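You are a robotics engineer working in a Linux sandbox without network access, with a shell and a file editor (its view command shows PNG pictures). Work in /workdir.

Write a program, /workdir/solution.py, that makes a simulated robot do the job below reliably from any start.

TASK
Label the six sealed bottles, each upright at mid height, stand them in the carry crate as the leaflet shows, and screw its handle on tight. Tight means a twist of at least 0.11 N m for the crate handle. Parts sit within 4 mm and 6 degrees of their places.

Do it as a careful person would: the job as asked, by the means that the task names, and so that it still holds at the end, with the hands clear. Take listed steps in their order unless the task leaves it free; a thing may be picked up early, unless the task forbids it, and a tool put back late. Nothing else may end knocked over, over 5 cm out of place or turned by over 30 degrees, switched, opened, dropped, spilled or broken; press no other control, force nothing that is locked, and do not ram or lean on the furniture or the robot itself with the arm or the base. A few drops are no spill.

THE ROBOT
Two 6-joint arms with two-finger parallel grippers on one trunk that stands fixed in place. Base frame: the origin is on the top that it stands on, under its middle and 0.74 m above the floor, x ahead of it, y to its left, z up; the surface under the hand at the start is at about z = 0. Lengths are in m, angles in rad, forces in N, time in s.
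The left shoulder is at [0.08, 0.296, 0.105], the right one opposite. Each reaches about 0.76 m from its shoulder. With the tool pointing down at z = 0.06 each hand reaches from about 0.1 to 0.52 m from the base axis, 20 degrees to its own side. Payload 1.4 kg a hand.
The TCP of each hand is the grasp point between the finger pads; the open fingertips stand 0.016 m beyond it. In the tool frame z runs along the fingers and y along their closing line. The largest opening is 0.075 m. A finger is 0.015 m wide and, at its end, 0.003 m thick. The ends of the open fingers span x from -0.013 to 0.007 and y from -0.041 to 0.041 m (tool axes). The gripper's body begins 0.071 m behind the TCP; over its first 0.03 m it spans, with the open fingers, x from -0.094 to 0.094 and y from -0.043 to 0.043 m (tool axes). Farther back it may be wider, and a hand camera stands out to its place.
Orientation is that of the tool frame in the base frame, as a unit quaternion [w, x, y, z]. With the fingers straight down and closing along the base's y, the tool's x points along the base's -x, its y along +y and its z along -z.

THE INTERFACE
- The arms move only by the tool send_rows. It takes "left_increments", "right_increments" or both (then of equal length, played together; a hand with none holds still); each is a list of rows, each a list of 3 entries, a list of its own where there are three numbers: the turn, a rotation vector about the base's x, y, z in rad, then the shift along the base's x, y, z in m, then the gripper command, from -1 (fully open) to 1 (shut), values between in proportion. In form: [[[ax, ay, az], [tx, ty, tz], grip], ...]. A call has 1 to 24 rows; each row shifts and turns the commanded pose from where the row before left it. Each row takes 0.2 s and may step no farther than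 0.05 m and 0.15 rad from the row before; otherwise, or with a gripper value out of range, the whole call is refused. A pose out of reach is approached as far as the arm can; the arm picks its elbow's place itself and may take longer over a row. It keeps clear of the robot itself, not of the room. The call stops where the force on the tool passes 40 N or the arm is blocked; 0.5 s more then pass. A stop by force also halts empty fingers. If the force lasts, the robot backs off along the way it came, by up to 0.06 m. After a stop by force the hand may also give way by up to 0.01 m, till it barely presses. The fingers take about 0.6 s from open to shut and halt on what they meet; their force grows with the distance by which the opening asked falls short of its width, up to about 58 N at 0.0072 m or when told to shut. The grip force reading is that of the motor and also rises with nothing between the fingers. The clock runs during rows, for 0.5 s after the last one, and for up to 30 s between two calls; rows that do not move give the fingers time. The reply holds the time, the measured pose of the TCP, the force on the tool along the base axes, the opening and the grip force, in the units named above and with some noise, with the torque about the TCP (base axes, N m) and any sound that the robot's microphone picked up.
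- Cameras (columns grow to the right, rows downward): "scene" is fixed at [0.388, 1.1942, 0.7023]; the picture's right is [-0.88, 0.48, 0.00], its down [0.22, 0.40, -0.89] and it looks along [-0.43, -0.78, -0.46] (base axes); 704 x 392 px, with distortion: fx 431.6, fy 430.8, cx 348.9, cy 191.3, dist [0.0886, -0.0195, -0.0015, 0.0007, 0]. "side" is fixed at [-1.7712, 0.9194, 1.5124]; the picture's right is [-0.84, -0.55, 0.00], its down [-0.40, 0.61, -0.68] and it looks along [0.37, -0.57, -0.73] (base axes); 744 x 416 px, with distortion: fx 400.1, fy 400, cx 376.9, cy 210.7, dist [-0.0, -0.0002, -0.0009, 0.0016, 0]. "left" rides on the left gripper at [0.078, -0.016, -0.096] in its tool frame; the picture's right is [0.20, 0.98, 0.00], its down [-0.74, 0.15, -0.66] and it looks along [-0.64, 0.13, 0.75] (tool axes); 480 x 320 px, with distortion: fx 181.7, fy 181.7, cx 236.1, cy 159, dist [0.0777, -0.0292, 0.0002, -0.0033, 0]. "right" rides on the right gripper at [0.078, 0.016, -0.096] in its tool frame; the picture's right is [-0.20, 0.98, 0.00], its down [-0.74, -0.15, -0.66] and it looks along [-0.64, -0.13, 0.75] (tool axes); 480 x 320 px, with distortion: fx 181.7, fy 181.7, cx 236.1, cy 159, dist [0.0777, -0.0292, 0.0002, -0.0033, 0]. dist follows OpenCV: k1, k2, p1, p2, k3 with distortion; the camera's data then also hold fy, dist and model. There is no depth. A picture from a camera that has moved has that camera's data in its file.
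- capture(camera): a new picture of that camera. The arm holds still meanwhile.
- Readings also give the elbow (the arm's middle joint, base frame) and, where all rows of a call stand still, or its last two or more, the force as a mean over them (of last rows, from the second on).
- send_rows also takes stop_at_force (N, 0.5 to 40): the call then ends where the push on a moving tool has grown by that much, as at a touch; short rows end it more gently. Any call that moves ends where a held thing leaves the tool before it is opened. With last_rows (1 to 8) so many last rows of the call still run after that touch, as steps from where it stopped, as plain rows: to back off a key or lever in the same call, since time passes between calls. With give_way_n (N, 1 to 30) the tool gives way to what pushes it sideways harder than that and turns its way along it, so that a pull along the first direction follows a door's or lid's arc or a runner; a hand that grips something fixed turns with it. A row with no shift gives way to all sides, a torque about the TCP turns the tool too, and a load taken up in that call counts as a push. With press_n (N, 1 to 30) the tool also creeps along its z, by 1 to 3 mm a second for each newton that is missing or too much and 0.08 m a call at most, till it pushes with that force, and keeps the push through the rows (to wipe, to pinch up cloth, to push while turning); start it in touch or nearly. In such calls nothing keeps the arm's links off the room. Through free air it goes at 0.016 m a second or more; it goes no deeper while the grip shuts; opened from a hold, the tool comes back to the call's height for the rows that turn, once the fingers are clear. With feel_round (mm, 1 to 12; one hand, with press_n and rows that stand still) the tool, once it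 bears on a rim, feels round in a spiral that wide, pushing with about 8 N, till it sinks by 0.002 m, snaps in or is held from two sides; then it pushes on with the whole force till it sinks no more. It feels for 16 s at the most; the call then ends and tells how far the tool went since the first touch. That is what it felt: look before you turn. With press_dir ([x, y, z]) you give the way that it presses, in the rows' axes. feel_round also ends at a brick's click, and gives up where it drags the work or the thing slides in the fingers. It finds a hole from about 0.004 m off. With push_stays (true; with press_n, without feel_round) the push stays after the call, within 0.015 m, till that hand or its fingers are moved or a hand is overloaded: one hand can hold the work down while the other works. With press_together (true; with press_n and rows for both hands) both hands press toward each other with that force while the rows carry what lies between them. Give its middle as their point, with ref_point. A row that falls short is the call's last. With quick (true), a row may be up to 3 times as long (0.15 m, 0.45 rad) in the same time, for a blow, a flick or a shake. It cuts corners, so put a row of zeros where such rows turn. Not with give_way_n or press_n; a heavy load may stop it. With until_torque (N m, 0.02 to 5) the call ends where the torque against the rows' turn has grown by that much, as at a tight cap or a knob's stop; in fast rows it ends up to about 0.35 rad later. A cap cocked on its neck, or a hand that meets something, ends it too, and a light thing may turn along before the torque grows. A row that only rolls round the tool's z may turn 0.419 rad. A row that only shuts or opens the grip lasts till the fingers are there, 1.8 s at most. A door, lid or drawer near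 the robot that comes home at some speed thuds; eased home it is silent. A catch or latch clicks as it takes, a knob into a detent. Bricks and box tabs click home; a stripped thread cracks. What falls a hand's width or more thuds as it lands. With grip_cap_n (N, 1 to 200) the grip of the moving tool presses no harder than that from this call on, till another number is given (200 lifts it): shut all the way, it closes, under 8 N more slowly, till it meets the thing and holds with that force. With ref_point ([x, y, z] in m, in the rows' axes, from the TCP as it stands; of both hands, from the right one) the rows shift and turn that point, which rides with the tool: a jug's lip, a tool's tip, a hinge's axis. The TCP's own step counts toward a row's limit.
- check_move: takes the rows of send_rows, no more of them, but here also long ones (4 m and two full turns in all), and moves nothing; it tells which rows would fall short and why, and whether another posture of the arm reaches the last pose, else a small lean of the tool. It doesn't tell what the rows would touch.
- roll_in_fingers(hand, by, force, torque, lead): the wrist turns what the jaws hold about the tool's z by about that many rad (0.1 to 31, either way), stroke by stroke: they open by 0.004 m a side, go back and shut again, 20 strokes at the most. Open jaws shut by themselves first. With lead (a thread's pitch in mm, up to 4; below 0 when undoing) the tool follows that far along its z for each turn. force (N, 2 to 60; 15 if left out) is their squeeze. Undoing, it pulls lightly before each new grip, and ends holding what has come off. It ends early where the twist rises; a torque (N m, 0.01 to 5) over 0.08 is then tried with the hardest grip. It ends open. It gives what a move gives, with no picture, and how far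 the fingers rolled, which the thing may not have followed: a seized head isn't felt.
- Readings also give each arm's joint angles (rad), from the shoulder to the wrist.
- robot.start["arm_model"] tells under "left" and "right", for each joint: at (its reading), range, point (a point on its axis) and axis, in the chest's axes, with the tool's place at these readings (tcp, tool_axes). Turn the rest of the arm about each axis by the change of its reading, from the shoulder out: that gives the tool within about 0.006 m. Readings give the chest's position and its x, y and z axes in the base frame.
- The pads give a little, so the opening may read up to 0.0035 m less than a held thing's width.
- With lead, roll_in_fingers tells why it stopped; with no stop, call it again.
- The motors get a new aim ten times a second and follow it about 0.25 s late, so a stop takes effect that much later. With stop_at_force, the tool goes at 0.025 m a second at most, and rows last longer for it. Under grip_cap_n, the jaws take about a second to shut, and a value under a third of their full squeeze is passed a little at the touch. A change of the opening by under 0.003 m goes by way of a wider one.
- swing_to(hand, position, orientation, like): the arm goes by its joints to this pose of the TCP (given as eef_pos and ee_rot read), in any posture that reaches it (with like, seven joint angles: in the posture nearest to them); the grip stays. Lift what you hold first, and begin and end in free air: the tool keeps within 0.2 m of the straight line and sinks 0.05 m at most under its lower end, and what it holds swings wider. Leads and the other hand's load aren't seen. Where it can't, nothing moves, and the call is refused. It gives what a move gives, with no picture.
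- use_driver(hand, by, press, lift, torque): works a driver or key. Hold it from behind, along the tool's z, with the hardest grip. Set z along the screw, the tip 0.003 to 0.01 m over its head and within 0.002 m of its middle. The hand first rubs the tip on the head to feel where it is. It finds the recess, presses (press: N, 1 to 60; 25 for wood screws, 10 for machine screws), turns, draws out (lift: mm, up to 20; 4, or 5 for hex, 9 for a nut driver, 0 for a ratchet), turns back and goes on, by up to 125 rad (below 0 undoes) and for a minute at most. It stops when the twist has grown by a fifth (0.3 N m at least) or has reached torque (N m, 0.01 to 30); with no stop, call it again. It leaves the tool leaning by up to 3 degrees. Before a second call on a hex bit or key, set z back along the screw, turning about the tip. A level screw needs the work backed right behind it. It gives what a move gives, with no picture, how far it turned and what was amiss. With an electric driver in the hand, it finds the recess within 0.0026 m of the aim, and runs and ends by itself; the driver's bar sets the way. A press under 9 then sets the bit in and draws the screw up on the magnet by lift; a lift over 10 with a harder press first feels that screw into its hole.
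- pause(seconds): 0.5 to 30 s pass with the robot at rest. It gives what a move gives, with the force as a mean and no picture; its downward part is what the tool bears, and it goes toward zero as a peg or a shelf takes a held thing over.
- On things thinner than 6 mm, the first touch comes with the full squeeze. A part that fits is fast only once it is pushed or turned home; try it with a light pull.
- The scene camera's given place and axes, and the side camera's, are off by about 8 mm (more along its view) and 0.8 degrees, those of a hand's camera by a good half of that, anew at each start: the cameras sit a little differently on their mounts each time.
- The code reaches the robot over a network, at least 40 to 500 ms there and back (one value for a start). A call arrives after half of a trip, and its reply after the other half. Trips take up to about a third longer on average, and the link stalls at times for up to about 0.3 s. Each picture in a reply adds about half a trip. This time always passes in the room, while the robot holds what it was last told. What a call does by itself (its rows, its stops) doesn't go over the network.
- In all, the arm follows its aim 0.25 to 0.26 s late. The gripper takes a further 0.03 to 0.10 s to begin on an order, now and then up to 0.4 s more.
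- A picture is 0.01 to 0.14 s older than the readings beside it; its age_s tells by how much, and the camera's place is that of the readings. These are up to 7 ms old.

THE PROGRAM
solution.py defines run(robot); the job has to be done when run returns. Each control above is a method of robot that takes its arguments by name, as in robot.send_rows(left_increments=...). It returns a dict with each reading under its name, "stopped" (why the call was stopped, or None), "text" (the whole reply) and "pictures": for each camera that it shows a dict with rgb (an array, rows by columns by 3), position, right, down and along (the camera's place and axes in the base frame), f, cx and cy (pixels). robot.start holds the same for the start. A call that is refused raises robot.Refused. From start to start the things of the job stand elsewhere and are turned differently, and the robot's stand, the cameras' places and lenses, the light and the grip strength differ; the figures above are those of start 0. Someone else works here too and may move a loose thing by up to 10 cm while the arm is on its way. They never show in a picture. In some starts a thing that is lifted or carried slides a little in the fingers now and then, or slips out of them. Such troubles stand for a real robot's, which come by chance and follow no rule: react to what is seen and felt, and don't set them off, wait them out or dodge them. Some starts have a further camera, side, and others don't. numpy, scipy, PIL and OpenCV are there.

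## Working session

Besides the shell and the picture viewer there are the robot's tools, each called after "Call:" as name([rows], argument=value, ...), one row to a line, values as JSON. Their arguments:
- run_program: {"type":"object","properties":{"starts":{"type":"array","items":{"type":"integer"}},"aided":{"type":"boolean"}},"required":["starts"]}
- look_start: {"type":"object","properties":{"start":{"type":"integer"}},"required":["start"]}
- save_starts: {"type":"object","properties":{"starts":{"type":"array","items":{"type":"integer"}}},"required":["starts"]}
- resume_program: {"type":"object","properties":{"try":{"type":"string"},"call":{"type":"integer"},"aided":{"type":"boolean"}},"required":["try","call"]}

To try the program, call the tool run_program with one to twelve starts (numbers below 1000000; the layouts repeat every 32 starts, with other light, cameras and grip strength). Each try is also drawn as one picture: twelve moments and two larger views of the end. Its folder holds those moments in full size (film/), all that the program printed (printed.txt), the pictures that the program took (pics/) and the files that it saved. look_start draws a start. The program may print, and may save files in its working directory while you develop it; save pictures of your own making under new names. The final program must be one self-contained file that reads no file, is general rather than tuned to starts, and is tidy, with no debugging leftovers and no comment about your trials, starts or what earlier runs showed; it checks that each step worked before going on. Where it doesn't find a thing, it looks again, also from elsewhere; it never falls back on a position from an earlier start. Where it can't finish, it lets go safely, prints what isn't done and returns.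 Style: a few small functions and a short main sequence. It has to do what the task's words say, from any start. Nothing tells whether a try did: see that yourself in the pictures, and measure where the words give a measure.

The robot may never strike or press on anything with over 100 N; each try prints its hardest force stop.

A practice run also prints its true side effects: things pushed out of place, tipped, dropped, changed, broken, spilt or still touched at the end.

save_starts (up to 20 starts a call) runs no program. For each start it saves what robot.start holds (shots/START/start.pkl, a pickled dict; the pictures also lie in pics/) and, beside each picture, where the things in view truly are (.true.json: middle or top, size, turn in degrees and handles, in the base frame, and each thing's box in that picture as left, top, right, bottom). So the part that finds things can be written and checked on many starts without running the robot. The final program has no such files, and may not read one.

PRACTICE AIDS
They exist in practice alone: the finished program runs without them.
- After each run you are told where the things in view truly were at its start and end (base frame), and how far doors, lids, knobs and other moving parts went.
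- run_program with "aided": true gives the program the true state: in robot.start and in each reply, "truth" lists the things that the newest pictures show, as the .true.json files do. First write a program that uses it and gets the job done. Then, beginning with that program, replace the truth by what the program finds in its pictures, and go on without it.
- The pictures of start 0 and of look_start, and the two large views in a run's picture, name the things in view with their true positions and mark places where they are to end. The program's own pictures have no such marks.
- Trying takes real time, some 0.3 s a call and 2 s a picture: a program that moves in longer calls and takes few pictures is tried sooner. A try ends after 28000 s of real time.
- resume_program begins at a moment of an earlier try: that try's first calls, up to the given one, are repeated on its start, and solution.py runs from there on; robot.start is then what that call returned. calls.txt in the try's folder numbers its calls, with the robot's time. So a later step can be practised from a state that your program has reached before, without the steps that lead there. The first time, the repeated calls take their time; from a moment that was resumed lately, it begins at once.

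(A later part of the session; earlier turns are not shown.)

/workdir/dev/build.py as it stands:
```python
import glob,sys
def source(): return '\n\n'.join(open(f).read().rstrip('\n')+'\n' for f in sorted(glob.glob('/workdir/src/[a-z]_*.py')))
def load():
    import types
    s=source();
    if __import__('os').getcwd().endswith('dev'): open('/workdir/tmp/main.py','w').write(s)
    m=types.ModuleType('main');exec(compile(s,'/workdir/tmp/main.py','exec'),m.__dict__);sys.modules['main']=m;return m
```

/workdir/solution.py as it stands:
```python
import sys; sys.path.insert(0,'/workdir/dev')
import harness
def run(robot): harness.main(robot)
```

```bash
cd /workdir; cat src/g_*.py src/h_*.py
```

```text
# ----------------------------------------------------------------- bottles

WIDE, BODY_GAP, LOOSE, CAP_GAP = 0.066, 0.0485, 0.046, 0.032
FIRM, LIGHT = 60, 10
HANG = 11 * DEG
ASIDE = np.array([0, 20, -20, 40, -40, 60, -60, 80, -80, 100, -100]) * DEG


def as_load(thing, grip, pose=None):
    """A thing as the tool will hold it: its pose in tool axes."""
    return Plan(thing=thing, shape=thing.shape, pose=inv(grip) @ (thing.pose if pose is None else pose))


def pick_plan(arm, bottle, grip, pitch=None):
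    """The way to a standing bottle's cap and up with it; backward, it sets a bottle down."""
    ready, lifted, load = arm.eased(grip @ shift(z=-0.045)), arm.eased(shift(z=0.02) @ grip), as_load(bottle, grip)
    return Plan(act=pick_up, bottle=bottle, ready=ready, grip=grip, lifted=lifted, load=load, pitch=pitch,
                legs=[([ready, grip], WIDE, None), ([lifted], CAP_GAP, load)])


def pick_plans(arm, bottle, pitches, turns=ASIDE):
    cap = bottle.point(z=CAP_HEIGHT)
    return (pick_plan(arm, bottle, tool_pose(cap, bearing(cap) + aside, pitch * DEG), pitch)
            for pitch in pitches for aside in turns)


def go_to(arm, table, pose, gap=None, *without):
    """Travel to a pose and take a picture there. The fingers take their opening on the way."""
    if gap is not None:
        arm.jaws, arm.gap = 1 - 2 * gap / OPEN, max(gap, arm.gap)
    arm.travel(pose, table.things(*without))
    return arm.look()


def pick_up(arm, table, plan):
    bottle = plan.bottle
    view = go_to(arm, table, plan.ready, WIDE)
    move = locate(arm, view, bottle, table.things(bottle))
    arm.settle(move @ plan.grip)
    arm.take(plan.load, CAP_GAP, FIRM)
    arm.glide(arm.eased(move @ plan.lifted), step=0.008)


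def arc(bottom, yaw, angle):
    """Where the cap is when a bottle leans by an angle toward yaw."""
    return bottom + CAP_HEIGHT * np.array([np.sin(angle) * np.cos(yaw), np.sin(angle) * np.sin(yaw), np.cos(angle)])


def raise_plan(arm, bottle, way, first, last):
    """Lift a lying bottle by its cap, so that it swings down between the fingers.

    The hand faces the way the cap points (1) or against it (-1); its pitch goes from first to last.
    """
    yaw = heading(bottle.pose[:3, 2])
    facing_yaw = yaw if way > 0 else yaw + np.pi
    grip = tool_pose(bottle.point(z=CAP_HEIGHT) + [0, 0, 0.001], facing_yaw, first)
    path = [arm.eased(tool_pose(arc(bottle.place, yaw, angle * DEG) + [0, 0, up], facing_yaw, pitch))
            for angle, up, pitch in zip((78, 66, 54, 42, 38, 38), (0.005,) * 4 + (0.02, 0.04), np.linspace(first, last, 6))]
    hanging = about(bottle.point(z=CAP_HEIGHT), turn(2, yaw) @ turn(1, HANG - np.pi / 2) @ turn(2, -yaw)) @ bottle.pose
    load = as_load(bottle, tool_pose(bottle.point(z=CAP_HEIGHT), facing_yaw, last), hanging)
    ready = arm.eased(shift(z=0.055) @ grip)
    return Plan(act=raise_up, bottle=bottle, ready=ready, grip=grip, path=path, load=load,
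                legs=[([ready, grip], LOOSE + 0.008, None), (path, CAP_GAP, None), (path[-1:], CAP_GAP, load)])


def raise_plans(arm, bottle):
    options = [(1, 10, 5), (1, 10, 10), (1, 0, 5), (1, 20, 15), (1, 0, -2), (1, 25, 25), (1, -10, -5),
               (-1, 22, 26), (-1, 32, 32), (-1, 15, 20)]
    return (raise_plan(arm, bottle, way, first * DEG, last * DEG) for way, first, last in options)


def raise_up(arm, table, plan):
    bottle = plan.bottle
    view = go_to(arm, table, plan.ready, LOOSE + 0.008)
    move = locate(arm, view, bottle, table.things(bottle, table.cradle))
    arm.settle(move @ plan.grip)
    arm.take(plan.load, CAP_GAP, LIGHT)
    arm.glide(*(arm.eased(level_part(move, bottle.middle) @ T) for T in plan.path), step=0.01)
    arm.squeeze(FIRM)


def lying_in(cradle):
    return Thing(BOTTLE, cradle.pose @ shift(-0.063, 0, 0.043) @ turn(1, np.pi / 2))


def carry_plan(arm, bottle, cradle, way, pitch):
    """Take a lying bottle round its body and lay it in the cradle as it is."""
    grip, place = (tool_pose(b.point(z=height) + [0, 0, 0.002], heading(way * b.pose[:3, 2]), pitch)
                   for b, height in ((bottle, 0.062), (lying_in(cradle), 0.066)))
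    ready, hover, load = arm.eased(shift(z=0.06) @ grip), arm.eased(shift(z=0.05) @ place), as_load(bottle, grip)
    return Plan(act=carry_to_cradle, bottle=bottle, ready=ready, grip=grip, hover=hover, place=place, load=load,
                legs=[([ready, grip], OPEN, None), ([ready, hover], BODY_GAP, load), ([place], 0.064, None)])


def carry_to_cradle(arm, table, plan):
    bottle = plan.bottle
    view = go_to(arm, table, plan.ready, OPEN)
    move = locate(arm, view, bottle, table.things(bottle))
    arm.settle(move @ plan.grip)
    arm.take(plan.load, BODY_GAP, 35)
    arm.glide(move @ plan.ready, step=0.01)
    view = go_to(arm, table, plan.hover, None, bottle)
    move = locate(arm, view, table.cradle, table.things(bottle, table.cradle))
    arm.settle(move @ shift(z=0.012) @ plan.place, 0.002)
    arm.glide(move @ shift(z=-0.005) @ plan.place, step=0.004)
    bottle.pose, bottle.spin_known = lying_in(table.cradle).pose, False
    arm.open(0.064)
    arm.glide(move @ plan.hover, step=0.012)


def free_spots(arm, table, bottle, avoid):
    """Places where a bottle can stand, the roomy ones out of the hand's way first."""
    spots = np.array([polar(angle, radius, 0) for radius in np.arange(0.18, 0.47, 0.02)
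                      for angle in np.arange(-80 * DEG, 110 * DEG, 0.02 / radius)])
    room = np.min([np.minimum(t.distance(spots + [0, 0, 0.005]), t.distance(spots + [0, 0, 0.03]))
                   for t in table.things(bottle) + [TRUNK, PEDESTAL]], 0) - 0.025
    way = np.ones(len(spots))
    for poses, gap, load in avoid:
        for ball in all_balls(arm, poses, gap, load):
            if ball[2] - ball[3] < 0.17:
                way = np.minimum(way, np.linalg.norm(spots[:, :2] - ball[:2], axis=1) - ball[3] - 0.025)
    radius = np.linalg.norm(spots[:, :2] - BASE, axis=1)
    cost = (3 * np.maximum(0.04 - room, 0) + 3 * np.maximum(0.04 - way, 0) + np.maximum(abs(radius - 0.25) - 0.04, 0)
            + np.maximum(0.17 - np.linalg.norm(spots - table.crate.place, axis=1), 0) + 0.1 * np.minimum(room, 0.1))
    fits = (room > 0.018) & (way > 0.012) & (sample(table.bare, (spots[:, :2] - GRID[0, 0]) / CELL) > 0.04)
    return spots[fits][np.argsort(cost[fits])]


def all_balls(arm, poses, gap, load):
    """The balls (x, y, z, radius) that cover arm and hand at some poses."""
    frames = arm.frames([arm.joints(T) for T in poses])
    return np.vstack([np.c_[apply(T, balls[:, :3]), balls[:, 3]]
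                      for balls, link in zip(ARM_BALLS + [hand_balls(gap, load)], frames) for T in link])


def stand_plans(arm, table, bottle, avoid):
    """Ways to stand the held bottle on the table, turned so that it can be taken straight to the crate."""
    upright = inv(arm.load.pose)
    spots = free_spots(arm, table, bottle, avoid)
    for patient in (True, False):
        for spot in spots[:60] if patient else spots:
            def plan_for(aside):
                stood = Thing(BOTTLE, on_table(*spot[:2], bearing(spot) + aside - facing(upright)), bottle.colour)
                if bottle.spin_known:
                    regrip = wrap(grip_yaw(table, stood) - bearing(spot))
                    return max(abs(aside), abs(regrip)), stood, regrip
                return abs(aside - (ASIDE.max() if bottle.labelled else 0)), stood, 0.0

            for _, stood, regrip in sorted(map(plan_for, ASIDE), key=lambda p: p[0])[:3 if patient else None]:
                plan = pick_plan(arm, stood, stood.pose @ upright)
                if patient:
                    plan.legs += next(pick_plans(arm, stood, [CRATE_PITCH], [np.clip(regrip, -1.6, 1.6)])).legs
                yield plan


def stand_down(arm, table, bottle, avoid=()):
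    """Stand the held bottle on a free spot, out of the way of the legs to avoid."""
    others = table.things(bottle)
    plan = choose(arm, stand_plans(arm, table, bottle, avoid), others)
    if plan is None:
        raise Setback("no room to stand a bottle")
    arm.travel(plan.lifted, others)
    arm.settle(arm.eased(shift(z=0.008) @ plan.grip), 0.003)
    arm.glide(shift(z=-0.004) @ plan.grip, step=0.004)
    bottle.pose = plan.bottle.pose
    arm.open(WIDE)
    arm.glide(plan.ready, step=0.012)
    view = arm.look()
    move = locate(arm, view, bottle, others)
    if bottle.labelled:
        find_label([view], bottle, others, move @ inv(level_part(move, plan.bottle.middle)))
        if not bottle.spin_known:
            raise Setback("a label is out of sight")


def fetch_plans(arm, table, bottle):
    """All ways to take a bottle from where it is."""
    if bottle.upright:
        yield from pick_plans(arm, bottle, (20, 30, 40, 48, 55))
        return
    if not any(map(table.cradled, table.bottles)):
        yield from (carry_plan(arm, bottle, table.cradle, way, pitch * DEG) for way in SIGNS for pitch in (5, -5, 15, -12))
    yield from raise_plans(arm, bottle)


def move_bottle(arm, table, bottles, avoid=()):
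    """Put one of some bottles somewhere else. Tells whether one could be got at."""
    for bottle in bottles:
        plan = choose(arm, fetch_plans(arm, table, bottle), table.things(bottle), 0.001)
        if plan:
            plan.act(arm, table, plan)
            if arm.load:
                stand_down(arm, table, bottle, avoid)
            return True
    return False


def clear_round(arm, table, bottle, avoid=()):
    """Move a bottle that is in the way of the hand that comes for another one. Tells whether it did."""
    loose = [b for b in table.loose() if b is not bottle]
    plan = choose(arm, fetch_plans(arm, table, bottle), table.things(bottle, *loose), -0.008)
    in_way = [b for b in loose if room_for(arm, plan.legs, [b]) < AMPLE] if plan else []
    return bool(in_way) and move_bottle(arm, table, in_way, plan.legs + list(avoid))


def plan_with_room(arm, table, plans, without, avoid=()):
    """Choose a plan. If loose bottles are in the way of all good ones, move one aside instead and give None."""
    loose = [b for b in table.loose() if b not in without]
    fixed, plans = table.things(*without, *loose), list(plans)
    best = choose(arm, plans, fixed, -0.008)
    if best is None:
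        raise Setback("a place is out of reach")
    plan = choose(arm, (p for p in plans if room_for(arm, p.legs, loose) > 0.008), fixed, best.room - 0.004)
    in_way = [b for b in loose if room_for(arm, best.legs, [b]) < AMPLE]
    return plan or (None if move_bottle(arm, table, in_way, best.legs + list(avoid)) else best)
# ------------------------------------------------------------------ labels

LABEL_GAP = 0.0368


def lay_plan(arm, cradle, load, lean, sway, last):
    """Rest the held bottle's bottom on the cradle's end stop, then let its cap turn in the fingers as it sinks."""
    pivot, yaw = cradle.point(-0.063, 0, 0.035), heading(cradle.pose[:3, 0])
    first = np.arctan2(-load.pose[0, 2], -load.pose[2, 2]) - lean

    def pose(t):
        bottom = cradle.pose @ shift(-0.063, 0, 0.031) @ turn(1, lean + t * (np.pi / 2 - lean)) @ shift(0.003 * t - 0.011)
        return arm.eased(tool_pose(apply(bottom, [0, 0, CAP_HEIGHT]), yaw, first + t * (last - first)), pivot, sway)

    touch, *path = map(pose, np.arange(7) / 6)
    hover, clear = arm.eased(shift(z=0.022) @ touch, most=14 * DEG), shift(z=0.06) @ path[-1]
    return Plan(hover=hover, touch=touch, path=path, clear=clear,
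                legs=[([hover, touch], CAP_GAP, load), (path, CAP_GAP, None), ([path[-1], clear], LOOSE, None)])


def lay_plans(arm, cradle, load):
    return (lay_plan(arm, cradle, load, lean * DEG, sway * DEG, last * DEG)
            for sway, lean, last in product((0, 8, 16, 24), (28, 35, 21, 42), (10, 20, 0)))


def lay_in_cradle(arm, table, bottle, plan):
    view = go_to(arm, table, plan.hover, None, bottle)
    move = locate(arm, view, table.cradle, table.things(bottle, table.cradle))
    arm.settle(arm.eased(move @ shift(z=0.014) @ plan.touch), 0.002)
    arm.glide(move @ plan.touch, step=0.004)
    arm.squeeze(12)
    arm.glide(*(move @ T for T in plan.path), step=0.008)
    bottle.pose = lying_in(table.cradle).pose
    arm.open(LOOSE)
    arm.glide(move @ plan.clear)


def label_grip(crown, pitch):
    """The tool's pose for the label whose crown is at a pose; the fingertips hold its two edges."""
    return crown @ tool_pose([0, 0, -0.008], np.pi / 2, pitch) @ shift(z=-0.009)


def label_plan(arm, table, bottle, slot, pitch):
    """From a place on the rack to the middle of the bottle in the cradle, with the label's top toward the cap."""
    grip = label_grip(table.rack.pose @ slot, pitch)
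    crown = on_table(*bottle.point(z=LABEL_HEIGHT)[:2], heading(bottle.pose[:3, 2]) - np.pi / 2) @ shift(z=0.0682)
    drop, press = shift(z=0.0105) @ label_grip(crown, pitch), shift(z=0.0135) @ label_grip(crown, min(pitch, 5 * DEG))
    near, ready = arm.eased(shift(z=0.02) @ grip), arm.eased(shift(z=0.045) @ grip)
    hover, over = shift(z=0.035) @ drop, shift(z=0.035) @ press
    look = shift(*0.075 * bottle.pose[:3, 2]) @ hover
    return Plan(slot=slot, ready=ready, near=near, grip=grip, look=look, drop=drop, over=over, press=press,
                legs=[([ready, near, grip], 0.049, None), ([look, hover, drop], LOOSE, None), ([over, press], 0.015, None)])


def label_plans(arm, table, bottle):
    slots = sorted(table.slots, key=lambda slot: reach(apply(table.rack.pose, slot[:3, 3])))
    return (label_plan(arm, table, bottle, slot, pitch * DEG) for slot in slots for pitch in (5, -3, 13, 21, -10, 29, 37))


def take_label(arm, table, plan):
    view = go_to(arm, table, plan.ready, 0.049)
    parts = [(LABEL, plan.slot), (RACK, np.eye(4))] + [(LABEL, slot) for slot in table.slots if slot is not plan.slot]
    label = Thing(LABEL, table.rack.pose @ plan.slot)
    move = locate(arm, view, table.rack, table.things(table.rack), parts)
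    arm.settle(move @ plan.near)
    arm.creep(move @ plan.grip)
    arm.take(as_load(label, plan.grip), LABEL_GAP, 5)
    table.slots = [slot for slot in table.slots if slot is not plan.slot]
    arm.glide(move @ plan.near, move @ plan.ready, step=0.008)


def stick_label(arm, table, bottle, plan):
    """Set the label on the bottle, press it down with the fingertips and check where it sits."""
    others = table.things(bottle, table.cradle)
    view = go_to(arm, table, plan.look)
    slip = check_load(arm, view)
    move = locate(arm, view, bottle, others)
    drop = move @ plan.drop @ slip
    arm.settle(shift(z=0.012) @ drop, 0.0008)
    arm.creep(drop)
    arm.open(0.045)
    bottle.labelled = True
    arm.glide(move @ plan.over, step=0.01)
    arm.open(0.015)
    arm.settle(move @ shift(z=0.012) @ plan.press, 0.002)
    arm.glide(move @ shift(z=-0.016) @ plan.press, step=0.004)
    arm.glide(move @ plan.over, step=0.01)
    arm.open(WIDE)
    view, before = arm.look(), bottle.middle
    move = locate(arm, view, bottle, others)
    height = find_label([view], bottle, others, move @ inv(level_part(move, before)))
    if height is None:
        raise Setback("the label is not on the bottle")
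    print(f"label stuck {1000 * height:.0f} mm above the bottom")


def laying_grips(arm, cradle):
    """The pitches of a cap grip from which a bottle can be laid in the cradle, each with its ways to do so."""
    loads = {pitch: as_load(Thing(BOTTLE, np.eye(4)), tool_pose([0, 0, CAP_HEIGHT], 0, pitch * DEG))
             for pitch in (30, 37, 44, 23)}
    lays = {pitch: [p for p in lay_plans(arm, cradle, load) if room_for(arm, p.legs, []) > 0] for pitch, load in loads.items()}
    return {pitch: plans for pitch, plans in lays.items() if plans}


def bench_legs(arm, table, grips):
    """What the hand sweeps over the cradle and the rack while it labels a bottle."""
    lying, bare = lying_in(table.cradle), table.things(table.cradle, table.rack, *table.bottles)
    plans = [choose(arm, plans, bare, -1) for plans in (sum(grips.values(), []), raise_plans(arm, lying))]
    plans += [choose(arm, (p for p in label_plans(arm, table, lying) if p.slot is slot), bare) for slot in table.slots]
    return [leg for plan in plans if plan for leg in plan.legs] if table.slots else []


def cradle_next(arm, table, bare, grips, bench):
    """Lay one of the bare bottles in the cradle; those that lie, or stand in the way, go first."""
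    bare = sorted(bare, key=lambda b: (b.upright, min(room_for(arm, bench, [b]), AMPLE), reach(b.middle)))
    for bottle in bare:
        if not bottle.upright and (move_bottle(arm, table, [bottle], bench) or clear_round(arm, table, bottle, bench)):
            return
        pick = bottle.upright and choose(arm, pick_plans(arm, bottle, grips), table.things(bottle))
        if pick:
            lay = plan_with_room(arm, table, grips[pick.pitch], [bottle, table.cradle], bench)
            if lay:
                pick_up(arm, table, pick)
                lay_in_cradle(arm, table, bottle, lay)
            return
    if not move_bottle(arm, table, bare, bench) and not any(clear_round(arm, table, b, bench) for b in bare):
        raise Setback("no bare bottle can be got at")


def labelling_step(arm, table):
    """Do the next piece of the labelling. Tells whether there was one."""
    bottle = next((b for b in table.bottles if table.cradled(b)), None)
    bare = [b for b in table.bottles if not b.labelled]
    if bottle is None and not bare:
        return False
    grips = laying_grips(arm, table.cradle)
    bench = bench_legs(arm, table, grips)
    if bottle is None:
        cradle_next(arm, table, bare, grips, bench)
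    elif bottle.labelled:
        plan = plan_with_room(arm, table, raise_plans(arm, bottle), [bottle, table.cradle], bench)
        if plan:
            raise_up(arm, table, plan)
            stand_down(arm, table, bottle, bench)
    else:
        plan = plan_with_room(arm, table, label_plans(arm, table, bottle), [bottle, table.cradle, table.rack], bench)
        if plan:
            take_label(arm, table, plan)
            stick_label(arm, table, bottle, plan)
    return True
```

```bash
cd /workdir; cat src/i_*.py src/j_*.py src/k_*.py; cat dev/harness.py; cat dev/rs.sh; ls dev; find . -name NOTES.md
```

```text
# ------------------------------------------------------------------- crate

CRATE_PITCH = 15


def row_of(table, colour):
    """The numbers of the cells for a colour. Amber takes the row toward the robot, unless a row is begun."""
    begun = [(table.cell_of(b) < 3) == (b.colour == "amber") for b in table.bottles if table.cell_of(b) is not None]
    amber_first = begun[0] if begun else table.crate.pose[0, 1] < 0
    return range(3) if amber_first == (colour == "amber") else range(3, 6)


def grip_yaw(table, bottle):
    """From where to grip a standing bottle so that its label looks outward when the hand faces the crate."""
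    cell = table.crate.pose @ CELLS[row_of(table, bottle.colour)[1]]
    return bearing(cell[:3, 3]) + heading(bottle.pose[:3, 0]) - heading(cell[:3, 0])


def way_in(arm, cell, load):
    """Poses from just over a cell down to its floor. Far out, the bottle has to start leaning."""
    path = []
    for height, most in ((0.054, 14), (0.036, 12), (0.024, 8), (0.012, 6), (0, 4)):
        upright = cell @ shift(z=height) @ inv(load.pose)
        path.append(arm.eased(upright, apply(cell, [0, 0, (height + RIM) / 2]), most * DEG))
    return path


def crate_plan(arm, table, bottle, number, aside, pitch, side):
    """From the bottle's place to a cell, coming in from the given side."""
    cell = table.crate.pose @ CELLS[number]
    yaw = bearing(cell[:3, 3]) + aside + heading(bottle.pose[:3, 0]) - heading(cell[:3, 0])
    pick = pick_plan(arm, bottle, tool_pose(bottle.point(z=CAP_HEIGHT), yaw, pitch * DEG))
    path = way_in(arm, cell, pick.load)
    away = shift(0.06 * np.cos(side), 0.06 * np.sin(side), 0.07) @ cell
    look, clear = arm.eased(away @ inv(pick.load.pose), away[:3, 3]), arm.eased(path[-1] @ shift(z=-0.045))
    slide = straight(look, path[0])
    return Plan(pick=pick, number=number, look=look, clear=clear, yaw=yaw,
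                legs=pick.legs + [([look] + slide[:len(slide) // 3], CAP_GAP, pick.load), (slide + path, CAP_GAP, None),
                                  ([path[-1], clear], 0.042, None)])


def crate_plans(arm, table, bottles, number):
    cell = table.crate.pose @ CELLS[number]
    inward, outward = bearing(cell[:3, 3]) + np.pi, heading(cell[:3, 0])
    sides = sorted(outward + np.arange(4) * np.pi / 2, key=lambda side: abs(wrap(side - inward)))
    for pitch, aside, bottle in product((CRATE_PITCH, 19, 24), ASIDE[:7] * 0.75, bottles):
        plans = (crate_plan(arm, table, bottle, number, aside, pitch, side) for side in sides[:3])
        for plan in plans:
            if room_for(arm, plan.legs, []) > 0:
                yield plan
            elif not arm.reaches(plan.pick.grip):
                break


def lower_in(arm, path):
    """Go down a way in with a light shiver. Tells whether the end was reached."""
    poses = [T for A, B in zip(path, path[1:]) for T in straight(A, B, 0.003)]
    for part in (poses[:8], poses[8:]):
        arm.play([arm.joints(T) + 0.3 * SHIVER * (-1) ** k for k, T in enumerate(part)] + [arm.joints(part[-1])])
        if arm.pose[2, 3] - part[-1][2, 3] > 0.007:
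            return False
    return True


def put_in_crate(arm, table, plan):
    bottle = plan.pick.bottle
    others, cell = table.things(bottle, table.crate), table.crate.pose @ CELLS[plan.number]
    view = go_to(arm, table, plan.look, None, bottle)
    check_load(arm, view)
    cell = locate(arm, view, table.crate, others) @ cell
    for x, y in MM * np.array([[0, 0], [3, 0], [-3, 0], [0, 3], [0, -3], [4, 4], [-4, -4], [4, -4], [-4, 4]]):
        path = way_in(arm, shift(x, y) @ cell, arm.load)
        arm.glide(path[0], step=0.008)
        arm.settle(path[0], 0.001)
        if lower_in(arm, path):
            break
    else:
        arm.glide(path[0], plan.look, step=0.008)
        raise Setback("the bottle does not go into its cell")
    arm.glide(shift(z=-0.003) @ path[-1], step=0.004)
    bottle.pose = table.crate.pose @ CELLS[plan.number]
    arm.open(0.042)
    arm.glide(arm.eased(path[-1] @ shift(z=-0.045)), step=0.01)


def crating_step(arm, table):
    """Do the next piece of filling the crate, far cells first. Tells whether there was one."""
    taken = [table.cell_of(b) for b in table.bottles]
    empty = [n for n in range(6) if n not in taken]
    if not empty:
        return False
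    number = max(empty, key=lambda n: reach((table.crate.pose @ CELLS[n])[:3, 3]))
    bottles = [b for b in table.loose() if number in row_of(table, b.colour)]
    bottles.sort(key=lambda b: np.linalg.norm(b.middle - table.crate.place))
    plans = [p for b in bottles if b.upright and b.spin_known for p in crate_plans(arm, table, [b], number)]
    for bottle in bottles:
        plan = choose(arm, (p for p in plans if p.pick.bottle is bottle), table.things(bottle, table.crate), 0.006)
        if plan:
            pick_up(arm, table, plan.pick)
            put_in_crate(arm, table, plan)
            return True
    plan = plans and choose(arm, plans, table.things(table.crate, *table.loose()), 0.0)
    in_way = [b for b in table.loose() if b is not plan.pick.bottle and room_for(arm, plan.legs, [b]) < AMPLE] if plan else []
    if not move_bottle(arm, table, in_way + bottles, plan.legs if plan else ()):
        raise Setback("no bottle can be got at")
    return True
# ------------------------------------------------------------------ handle

BAR, ENGAGED = 0.147, 0.052
FORK, STROKE, SLACK = 0.028, 100 * DEG, 20 * DEG
TWIST = 0.17
PECKS = sorted((np.array([3.2 * i + 1.6 * j, 2.8 * j, 0]) * MM for i in range(-5, 6) for j in range(-3, 4)),
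               key=lambda offset: np.hypot(offset[0], 1.3 * offset[1]))[:31]
FULL_CRATE = [(CRATE, np.eye(4))] + [(BOTTLE, cell) for cell in CELLS]


def over_stud(arm, crate, load, yaw, height):
    """The tool's pose with the held handle's foot over the stud; high up the handle may lean."""
    foot = crate.point(z=height)
    return arm.eased(shift(*foot) @ turn(2, yaw) @ inv(load.pose), foot, max(0.0, 4 * (height - 0.08)))


def mount_plan(arm, table, quarter, slack, pitch, aside, side):
    """Grip the bar across or by its ends, draw the handle from its stand and lower it between the rows."""
    handle, crate = table.handle, table.crate
    bar, gap = handle.point(z=BAR), (0.045, OPEN)[quarter % 2]
    turned = about(bar, turn(2, slack)) @ handle.pose
    grip = tool_pose(bar, heading(turned[:3, 0]) + quarter * np.pi / 2, pitch)
    load, width = as_load(handle, grip, turned), (0.015, 0.058)[quarter % 2]
    ready, drawn = arm.eased(shift(z=0.03) @ grip @ shift(z=-0.02)), shift(z=0.034) @ grip
    lifted = arm.eased(shift(z=0.02) @ drawn)
    yaw = bearing(crate.place) + aside - quarter * np.pi / 2
    path = [over_stud(arm, crate, load, yaw, height) for height in (0.18, 0.155, 0.13, 0.11, 0.09, 0.07)]
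    back = bearing(crate.place) + aside + side
    look = arm.eased(shift(-0.135 * np.cos(back), -0.135 * np.sin(back), 0.01) @ path[-1])
    return Plan(ready=ready, grip=grip, drawn=drawn, lifted=lifted, look=look, path=path, load=load, gap=gap, width=width,
                legs=[([ready, grip], gap, None), ([drawn], width, None), ([lifted, look, path[0]], width, load),
                      (path, width, None)])


def mount_plans(arm, table):
    handle = table.handle
    quarters = sorted(range(4), key=lambda q: abs(wrap(heading(handle.pose[:3, 0]) + q * np.pi / 2 - bearing(handle.place))))
    for slack, pitch, quarter, side in product((0, 15, -15), (24, 30, 37, 44, 52), quarters[:2], (0, 25, -25)):
        yield mount_plan(arm, table, quarter, slack * DEG, pitch * DEG, 0.0, side * DEG)


def take_handle(arm, table, plan):
    handle = table.handle
    view = go_to(arm, table, plan.ready, plan.gap)
    move = locate(arm, view, handle, table.things(handle))
    arm.settle(move @ plan.grip)
    arm.take(plan.load, plan.width, 40)
    arm.glide(move @ plan.drawn, arm.eased(move @ plan.lifted), step=0.004)


def sink(arm, hover, depth):
    """Lower the tool gently from a pose. Tells how far it really got."""
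    arm.play([arm.joints(shift(z=-t * depth) @ hover) + 0.15 * SHIVER * (-1) ** k
              for k, t in enumerate(np.minimum(np.arange(1, 11) / 7, 1))] + [arm.joints(shift(z=-depth) @ hover)])
    return hover[2, 3] - arm.pose[2, 3]


def mount_handle(arm, table, plan):
    """Feel for the stud: the handle's foot sinks a little on it, more when it slips over it, most beside it."""
    handle, crate = table.handle, table.crate
    view = go_to(arm, table, plan.look, None, handle)
    slip = check_load(arm, view)
    move = locate(arm, view, crate, table.things(handle, crate, *table.bottles), FULL_CRATE)
    for bottle in table.bottles:
        bottle.pose = level_part(move, crate.middle) @ bottle.pose
    path = [arm.eased(move @ T @ slip) for T in plan.path]
    along = crate.pose[:3, 0] * np.sign(crate.pose[:3, 0] @ path[-1][:3, 2])
    beside = [arm.eased(shift(*-0.028 * along) @ T) for T in path]
    arm.travel(beside[0], table.things(handle))
    arm.glide(*beside[1:], step=0.008)
    arm.settle(beside[-1], 0.002)
    bridge = sink(arm, beside[-1], 0.033)
    arm.glide(beside[-1], step=0.008)
    for offset in PECKS:
        hover = shift(*apply(turn(2, heading(along)), offset) + [0, 0, 0.023 - bridge]) @ path[-1]
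        arm.settle(hover, 0.001, 2)
        depth = sink(arm, hover, 0.017)
        if depth > 0.011:
            depth = sink(arm, shift(z=-0.017) @ hover, 0.013) + 0.017
        print(offset * 1000, round(bridge, 4), round(depth, 4))
        if 0.011 < depth < 0.0195:
            handle.pose = on_table(*crate.place[:2], heading((arm.pose @ arm.load.pose)[:3, 0])) @ shift(z=ENGAGED)
            table.mounted = True
            arm.glide(shift(z=-depth) @ hover, step=0.004)
            arm.open(plan.gap)
            arm.glide(arm.eased(shift(z=0.045 - depth) @ hover), step=0.008)
            return
        arm.glide(hover, step=0.008)
    arm.glide(*beside[::-1], step=0.008)
    raise Setback("the handle does not go onto its stud")


def stroke_plan(arm, handle, pitch):
    """The half-open fingers straddle the bar and turn it clockwise, like a fork."""
    bar = handle.point(z=BAR + 0.001)
    across = wrap(2 * (bearing(bar) - heading(handle.pose[:3, 0]) + 30 * DEG)) / 2 - 30 * DEG
    first = max(np.arctan2(np.sin(across) * np.cos(pitch), np.cos(across)), -STROKE)
    poses = [tool_pose(bar, bearing(bar), pitch, roll) for roll in np.linspace(first, STROKE, 5)]
    over = [arm.eased(shift(z=0.045) @ T) for T in (poses[0], poses[-1])]
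    return Plan(pitch=pitch, first=first, entry=poses[0], over=over[0], legs=[(poses + over, 0.045, None)])


def turn_bar(arm, entry, angle):
    """Roll the hand slowly by an angle. Gives how far it got and whether the twist rose."""
    for part in np.array_split(np.arange(0.02, angle, 0.02), int(angle / 0.48) + 1):
        stopped = arm.play([arm.joints(entry @ turn(2, roll)) for roll in part], until_torque=TWIST)
        print(arm.moment * 1000, arm.force, 1000 * (arm.aim - arm.q))
        if stopped:
            return arm.q[5] - arm.joints(entry)[5], True
    return angle, False


def tighten(arm, table):
    """One stroke on the handle."""
    handle = table.handle
    plan = choose(arm, (stroke_plan(arm, handle, pitch * DEG) for pitch in (18, 22, 27, 32, 38)), table.things(handle), -0.004)
    if plan is None:
        raise Setback("the handle is out of reach")
    move = locate(arm, go_to(arm, table, plan.over, 0.045), handle, table.bottles)
    plan = stroke_plan(arm, handle, plan.pitch)
    entry = shift(z=apply(move, handle.middle)[2] - handle.middle[2]) @ plan.entry
    arm.settle(entry, 0.002)
    arm.open(FORK)
    rolled, table.tight = turn_bar(arm, entry, STROKE - plan.first)
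    handle.pose[:3, :3] = turn(2, bearing(handle.place) - plan.first - abs(rolled) + SLACK)[:3, :3]
    arm.open(0.045)
    arm.glide(arm.eased(shift(z=0.045) @ arm.target), step=0.015)


def handle_step(arm, table):
    """Do the next piece of screwing on the handle. Tells whether there was one."""
    if table.tight:
        return False
    if not table.mounted:
        plan = choose(arm, mount_plans(arm, table), table.things(table.handle), 0.001)
        if plan is None:
            raise Setback("the handle cannot be got at")
        take_handle(arm, table, plan)
        mount_handle(arm, table, plan)
    else:
        tighten(arm, table)
    return True
# -------------------------------------------------------------------- main

def let_go(arm, table):
    """After a setback: set down what the hand still holds, open it and draw it back."""
    load = arm.load
    if load is not None and load.shape is BOTTLE and arm.gap > 0.025 and (arm.pose @ load.pose)[2, 2] > 0.7:
        try:
            return stand_down(arm, table, load.thing)
        except Setback as trouble:
            print(f"setback: {trouble}")
    arm.open(min(arm.gap + 0.012, OPEN))
    clear = arm.eased(shift(z=0.05) @ arm.pose)
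    if arm.reaches(clear):
        arm.glide(clear, step=0.01)


def run(robot):
    park_right_arm(robot)
    arm, table = Arm(robot, "left"), Table()
    arm.rise(0.24)
    for skew in (0, 6, -6, 3):
        try:
            survey(arm, table, skew)
            for _ in range(70):
                if not (labelling_step(arm, table) or crating_step(arm, table) or handle_step(arm, table)):
                    arm.travel(fk(HIGHWAY + [-60 * DEG, 0, 0, 0, 0, 0]), table.things())
                    return
        except Setback as trouble:
            print(f"setback: {trouble}")
            let_go(arm, table)
"""dev harness: logs skills against the truth, saves the state before each skill for resume_program"""
import sys,io,os,pickle,traceback,time,functools
import build,rec
M=build.load()
from main import *
np.set_printoptions(precision=1,suppress=True,linewidth=170)
SH=dict(BOTTLE=BOTTLE,LABEL=LABEL,RACK=RACK,CRADLE=CRADLE,CRATE=CRATE,HANDLE=HANDLE,STAND=STAND,**{f'S{k}':s for k,s in enumerate(SLOTS)})
NAME={BOTTLE:'sealed bottle',CRADLE:'bottle cradle',CRATE:'carry crate',HANDLE:'crate handle',RACK:'sticky label',LABEL:'sticky label',STAND:'handle stand'}
class P(pickle.Pickler):
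    def persistent_id(s,o):
        if isinstance(o,rec.Rec): return 'robot'
        return next((k for k,v in SH.items() if v is o),None)
def dumps(o): f=io.BytesIO();P(f).dump(o);return f.getvalue()
def loads(b,robot=None):
    u=pickle.Unpickler(io.BytesIO(b));u.persistent_load=lambda k:robot if k=='robot' else SH[k];return u.load()
G=Plan(robot=None,base=0,states={},f=None,notes=[])
def n(): return G.base+len(G.robot.log)-1
def log(*a): print(*a,file=G.f,flush=True)
def nearest(name,p):
    T=[t for t in G.robot.truth or [] if t['name']==name]
    return min(T,key=lambda t:np.linalg.norm(t['centre']-p)) if T else None
def err(thing):
    p=thing.middle
    t=nearest(NAME[thing.shape],p)
    if t is None or thing.shape is RACK: return ''
    return 'err %s z %.1f tilt %s yaw %.1f/%s'%(1000*(p-t['centre'])[:2],1000*t['centre'][2],t.get('tilt'),heading(thing.pose[:3,0])/DEG,t['yaw'])
def hook(name,after=None,before=None,obj=M):
    f=getattr(obj,name)
    @functools.wraps(f)
    def g(*a,**k):
        if G.robot is None: return f(*a,**k)
        if before: before(*a,**k)
        r=f(*a,**k)
        if after: after(r,*a,**k)
        return r
    setattr(obj,name,g)
def mark(name):
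    def b(arm,table,*a,**k):
        G.arm,G.table=arm,table
        if name.endswith('_step'): G.states[n()]=dumps((arm,table))
        else: log(f'[{n()} t{G.robot.last["clock"]:.0f}] {name}',*(['r %.2f az %.0f'%(reach(x.middle),bearing(x.middle)/DEG) for x in a if isinstance(x,Thing)]))
    hook(name,before=b)
for nm in 'survey labelling_step crating_step handle_step pick_up raise_up carry_to_cradle stand_down lay_in_cradle take_label stick_label put_in_crate take_handle mount_handle tighten let_go'.split():
    if hasattr(M,nm): mark(nm)
def a_fit(r,views,thing,others,parts=None,*a,**k):
    move,hits=r[:2]
    moved=Thing(thing.shape,move@thing.pose)
    log(f'   {n()} fit {NAME[thing.shape].split()[-1]} views {len(views)} move',1000*(moved.middle-thing.middle),'rot',step_between(np.eye(4),move)[1]/DEG,'hits %.2f'%hits,err(moved))
    G.notes.append((n(),'fit',dumps((thing.shape,thing.pose,move,parts,[(o.shape,o.pose) for o in others],views[0].tool,views[0].pose))))
hook('fit_thing',a_fit)
hook('share',lambda r,views,hue,*a,**k: log('      tint',hue,'%.2f'%r) if sys._getframe(2).f_code.co_name=='locate' else None)
def a_label(r,views,bottle,*a,**k):
    t=nearest('sticky label',bottle.point(.025,0,.075));b=nearest('sealed bottle',bottle.middle)
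    s=''
    if t and b:
        d=np.array(t['centre'])-b['centre'];s='true height %.1f spin err %.1f'%(78.5+1000*d@bottle.pose[:3,2],np.arctan2(d@bottle.pose[:3,1],d@bottle.pose[:3,0])/DEG)+' radial %.1f'%(1000*np.hypot(d@bottle.pose[:3,1],d@bottle.pose[:3,0]))
    log(f'   {n()} label',r and round(1000*r,1),s)
hook('find_label',a_label)
hook('take',lambda r,arm,*a,**k:log(f'   {n()} gap %.1f'%(1000*arm.gap)),obj=Arm)
hook('settle',lambda r,arm,T,*a,**k:log(f'   {n()} settle',1000*step_between(T,arm.pose)[0],step_between(T,arm.pose)[1]/DEG,'pitch %.0f'%(np.arccos(-T[2,2])/DEG)),obj=Arm)
hook('play',lambda r,arm,*a,**k:r and log(f'   {n()} STOP',r,G.robot.last['text'][:200]),obj=Arm)
def b_load(arm,*a,**k): G.l0=arm.load.pose
hook('check_load',lambda r,arm,*a,**k:log(f'   {n()} load',1000*step_between(G.l0,arm.load.pose)[0],step_between(G.l0,arm.load.pose)[1]/DEG,err(Thing(arm.load.shape,arm.pose@arm.load.pose))),b_load)
hook('calibrate',lambda r,*a:log('   offsets',r[0]/DEG,'mount',1000*(r[1]-MOUNT)[:3,3]))
def mode_b(strip):
    sv=M.survey
    def survey(arm,table,*a):
        sv(arm,table,*a)
        for b in table.bottles: b.labelled=b.spin_known=True
    M.survey=survey
    def fl(views,bottle,*a,**k): bottle.spin_known=True;return .075
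    M.find_label=fl
    if strip:
        tb=M.turn_bar
        def turn_bar(arm,entry,angle):
            r=tb(arm,entry,angle)
            if r[1]:
                a=r[0]
                for k in range(22):
                    a+=.02
                    if a>angle+.1: break
                    st=arm.play([arm.joints(entry@turn(2,a))]*2);log('   strip a %.2f q6 %.3f lag %.3f'%(a,arm.q[5],arm.aim[5]-arm.q[5]),'M',1000*arm.moment,arm.force,[l for l in G.robot.last['text'].split('\n') if 'crack' in l])
            return r
        M.turn_bar=turn_bar
def main(robot,body=None,resume=None):
    import re
    st=re.search(r'_start(\d+)',os.getcwd());G.start=st=int(st.group(1)) if st else 0
    if 100000<=st<300000: mode_b(st>=200000)
    G.robot=robot=rec.Rec(robot);G.f=open('log.txt','w');log(os.getcwd())
    M.print=lambda *a:(log(f'   {n()} PRINT',*a),str(a[0]).startswith(('setback','not done')) and print(n(),*a))
    try:
        if resume:
            import glob
            d=glob.glob(f'/workdir/runs/{resume[0]}*')[0];G.base=resume[1]
            G.arm,G.table=loads(pickle.load(open(d+'/states.pkl','rb'))[0][resume[1]],robot)
            body(robot,G.arm,G.table)
        else: (body or M.run)(robot)
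        print('ran to the end at call',n(),'t',robot.last['clock'])
    except Exception as e:
        tb=traceback.extract_tb(e.__traceback__);print(repr(e),'call',n(),'>'.join(f'{f.name}:{f.lineno}' for f in tb[1:] if f.name!='g'))
        try: robot.capture(camera='left');robot.capture(camera='scene')
        except Exception: pass
    finally:
        robot.save();pickle.dump((G.states,G.notes,G.base),open('states.pkl','wb'));G.f.close()
def steps(robot,arm,table):
    while M.labelling_step(arm,table) or M.crating_step(arm,table) or M.handle_step(arm,table): pass
#!/bin/bash
# rs.sh [try call [body]]
if [ -z "$1" ]; then A=""; else A=",harness.${3:-steps},('$1',$2)"; fi
printf "import sys; sys.path.insert(0,'/workdir/dev')\nimport harness\ndef run(robot): harness.main(robot$A)\n" > /workdir/solution.py
cd /workdir/dev; python -c "import harness"
__pycache__
ba.py
build.py
cal2.py
cal3.py
cols.py
common.py
crops.py
ctx.sh
dry.py
dv.py
ed.py
errfit.py
evalcal.py
evaldet.py
fa.py
fb.py
fit009.py
geom.py
harness.py
ins.py
kin.py
kin0.py
ld.py
lib.py
mklay.py
mo.py
outline_fit.py
outline_fit2.py
par.py
plan.py
pri.py
rd.py
rec.py
rs.sh
show.py
survey028.py
sv.py
t1.py
t10.py
t11.py
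t12.py
t13.py
t14.py
t15.py
t16.py
t17.py
t18.py
t19.py
t2.py
t20.py
t21.py
t3.py
t4.py
t5.py
t6.py
t7.py
t8.py
t9.py
topv.py
truecal.py
truecal2.py
view.py
vis.py
./NOTES.md
```

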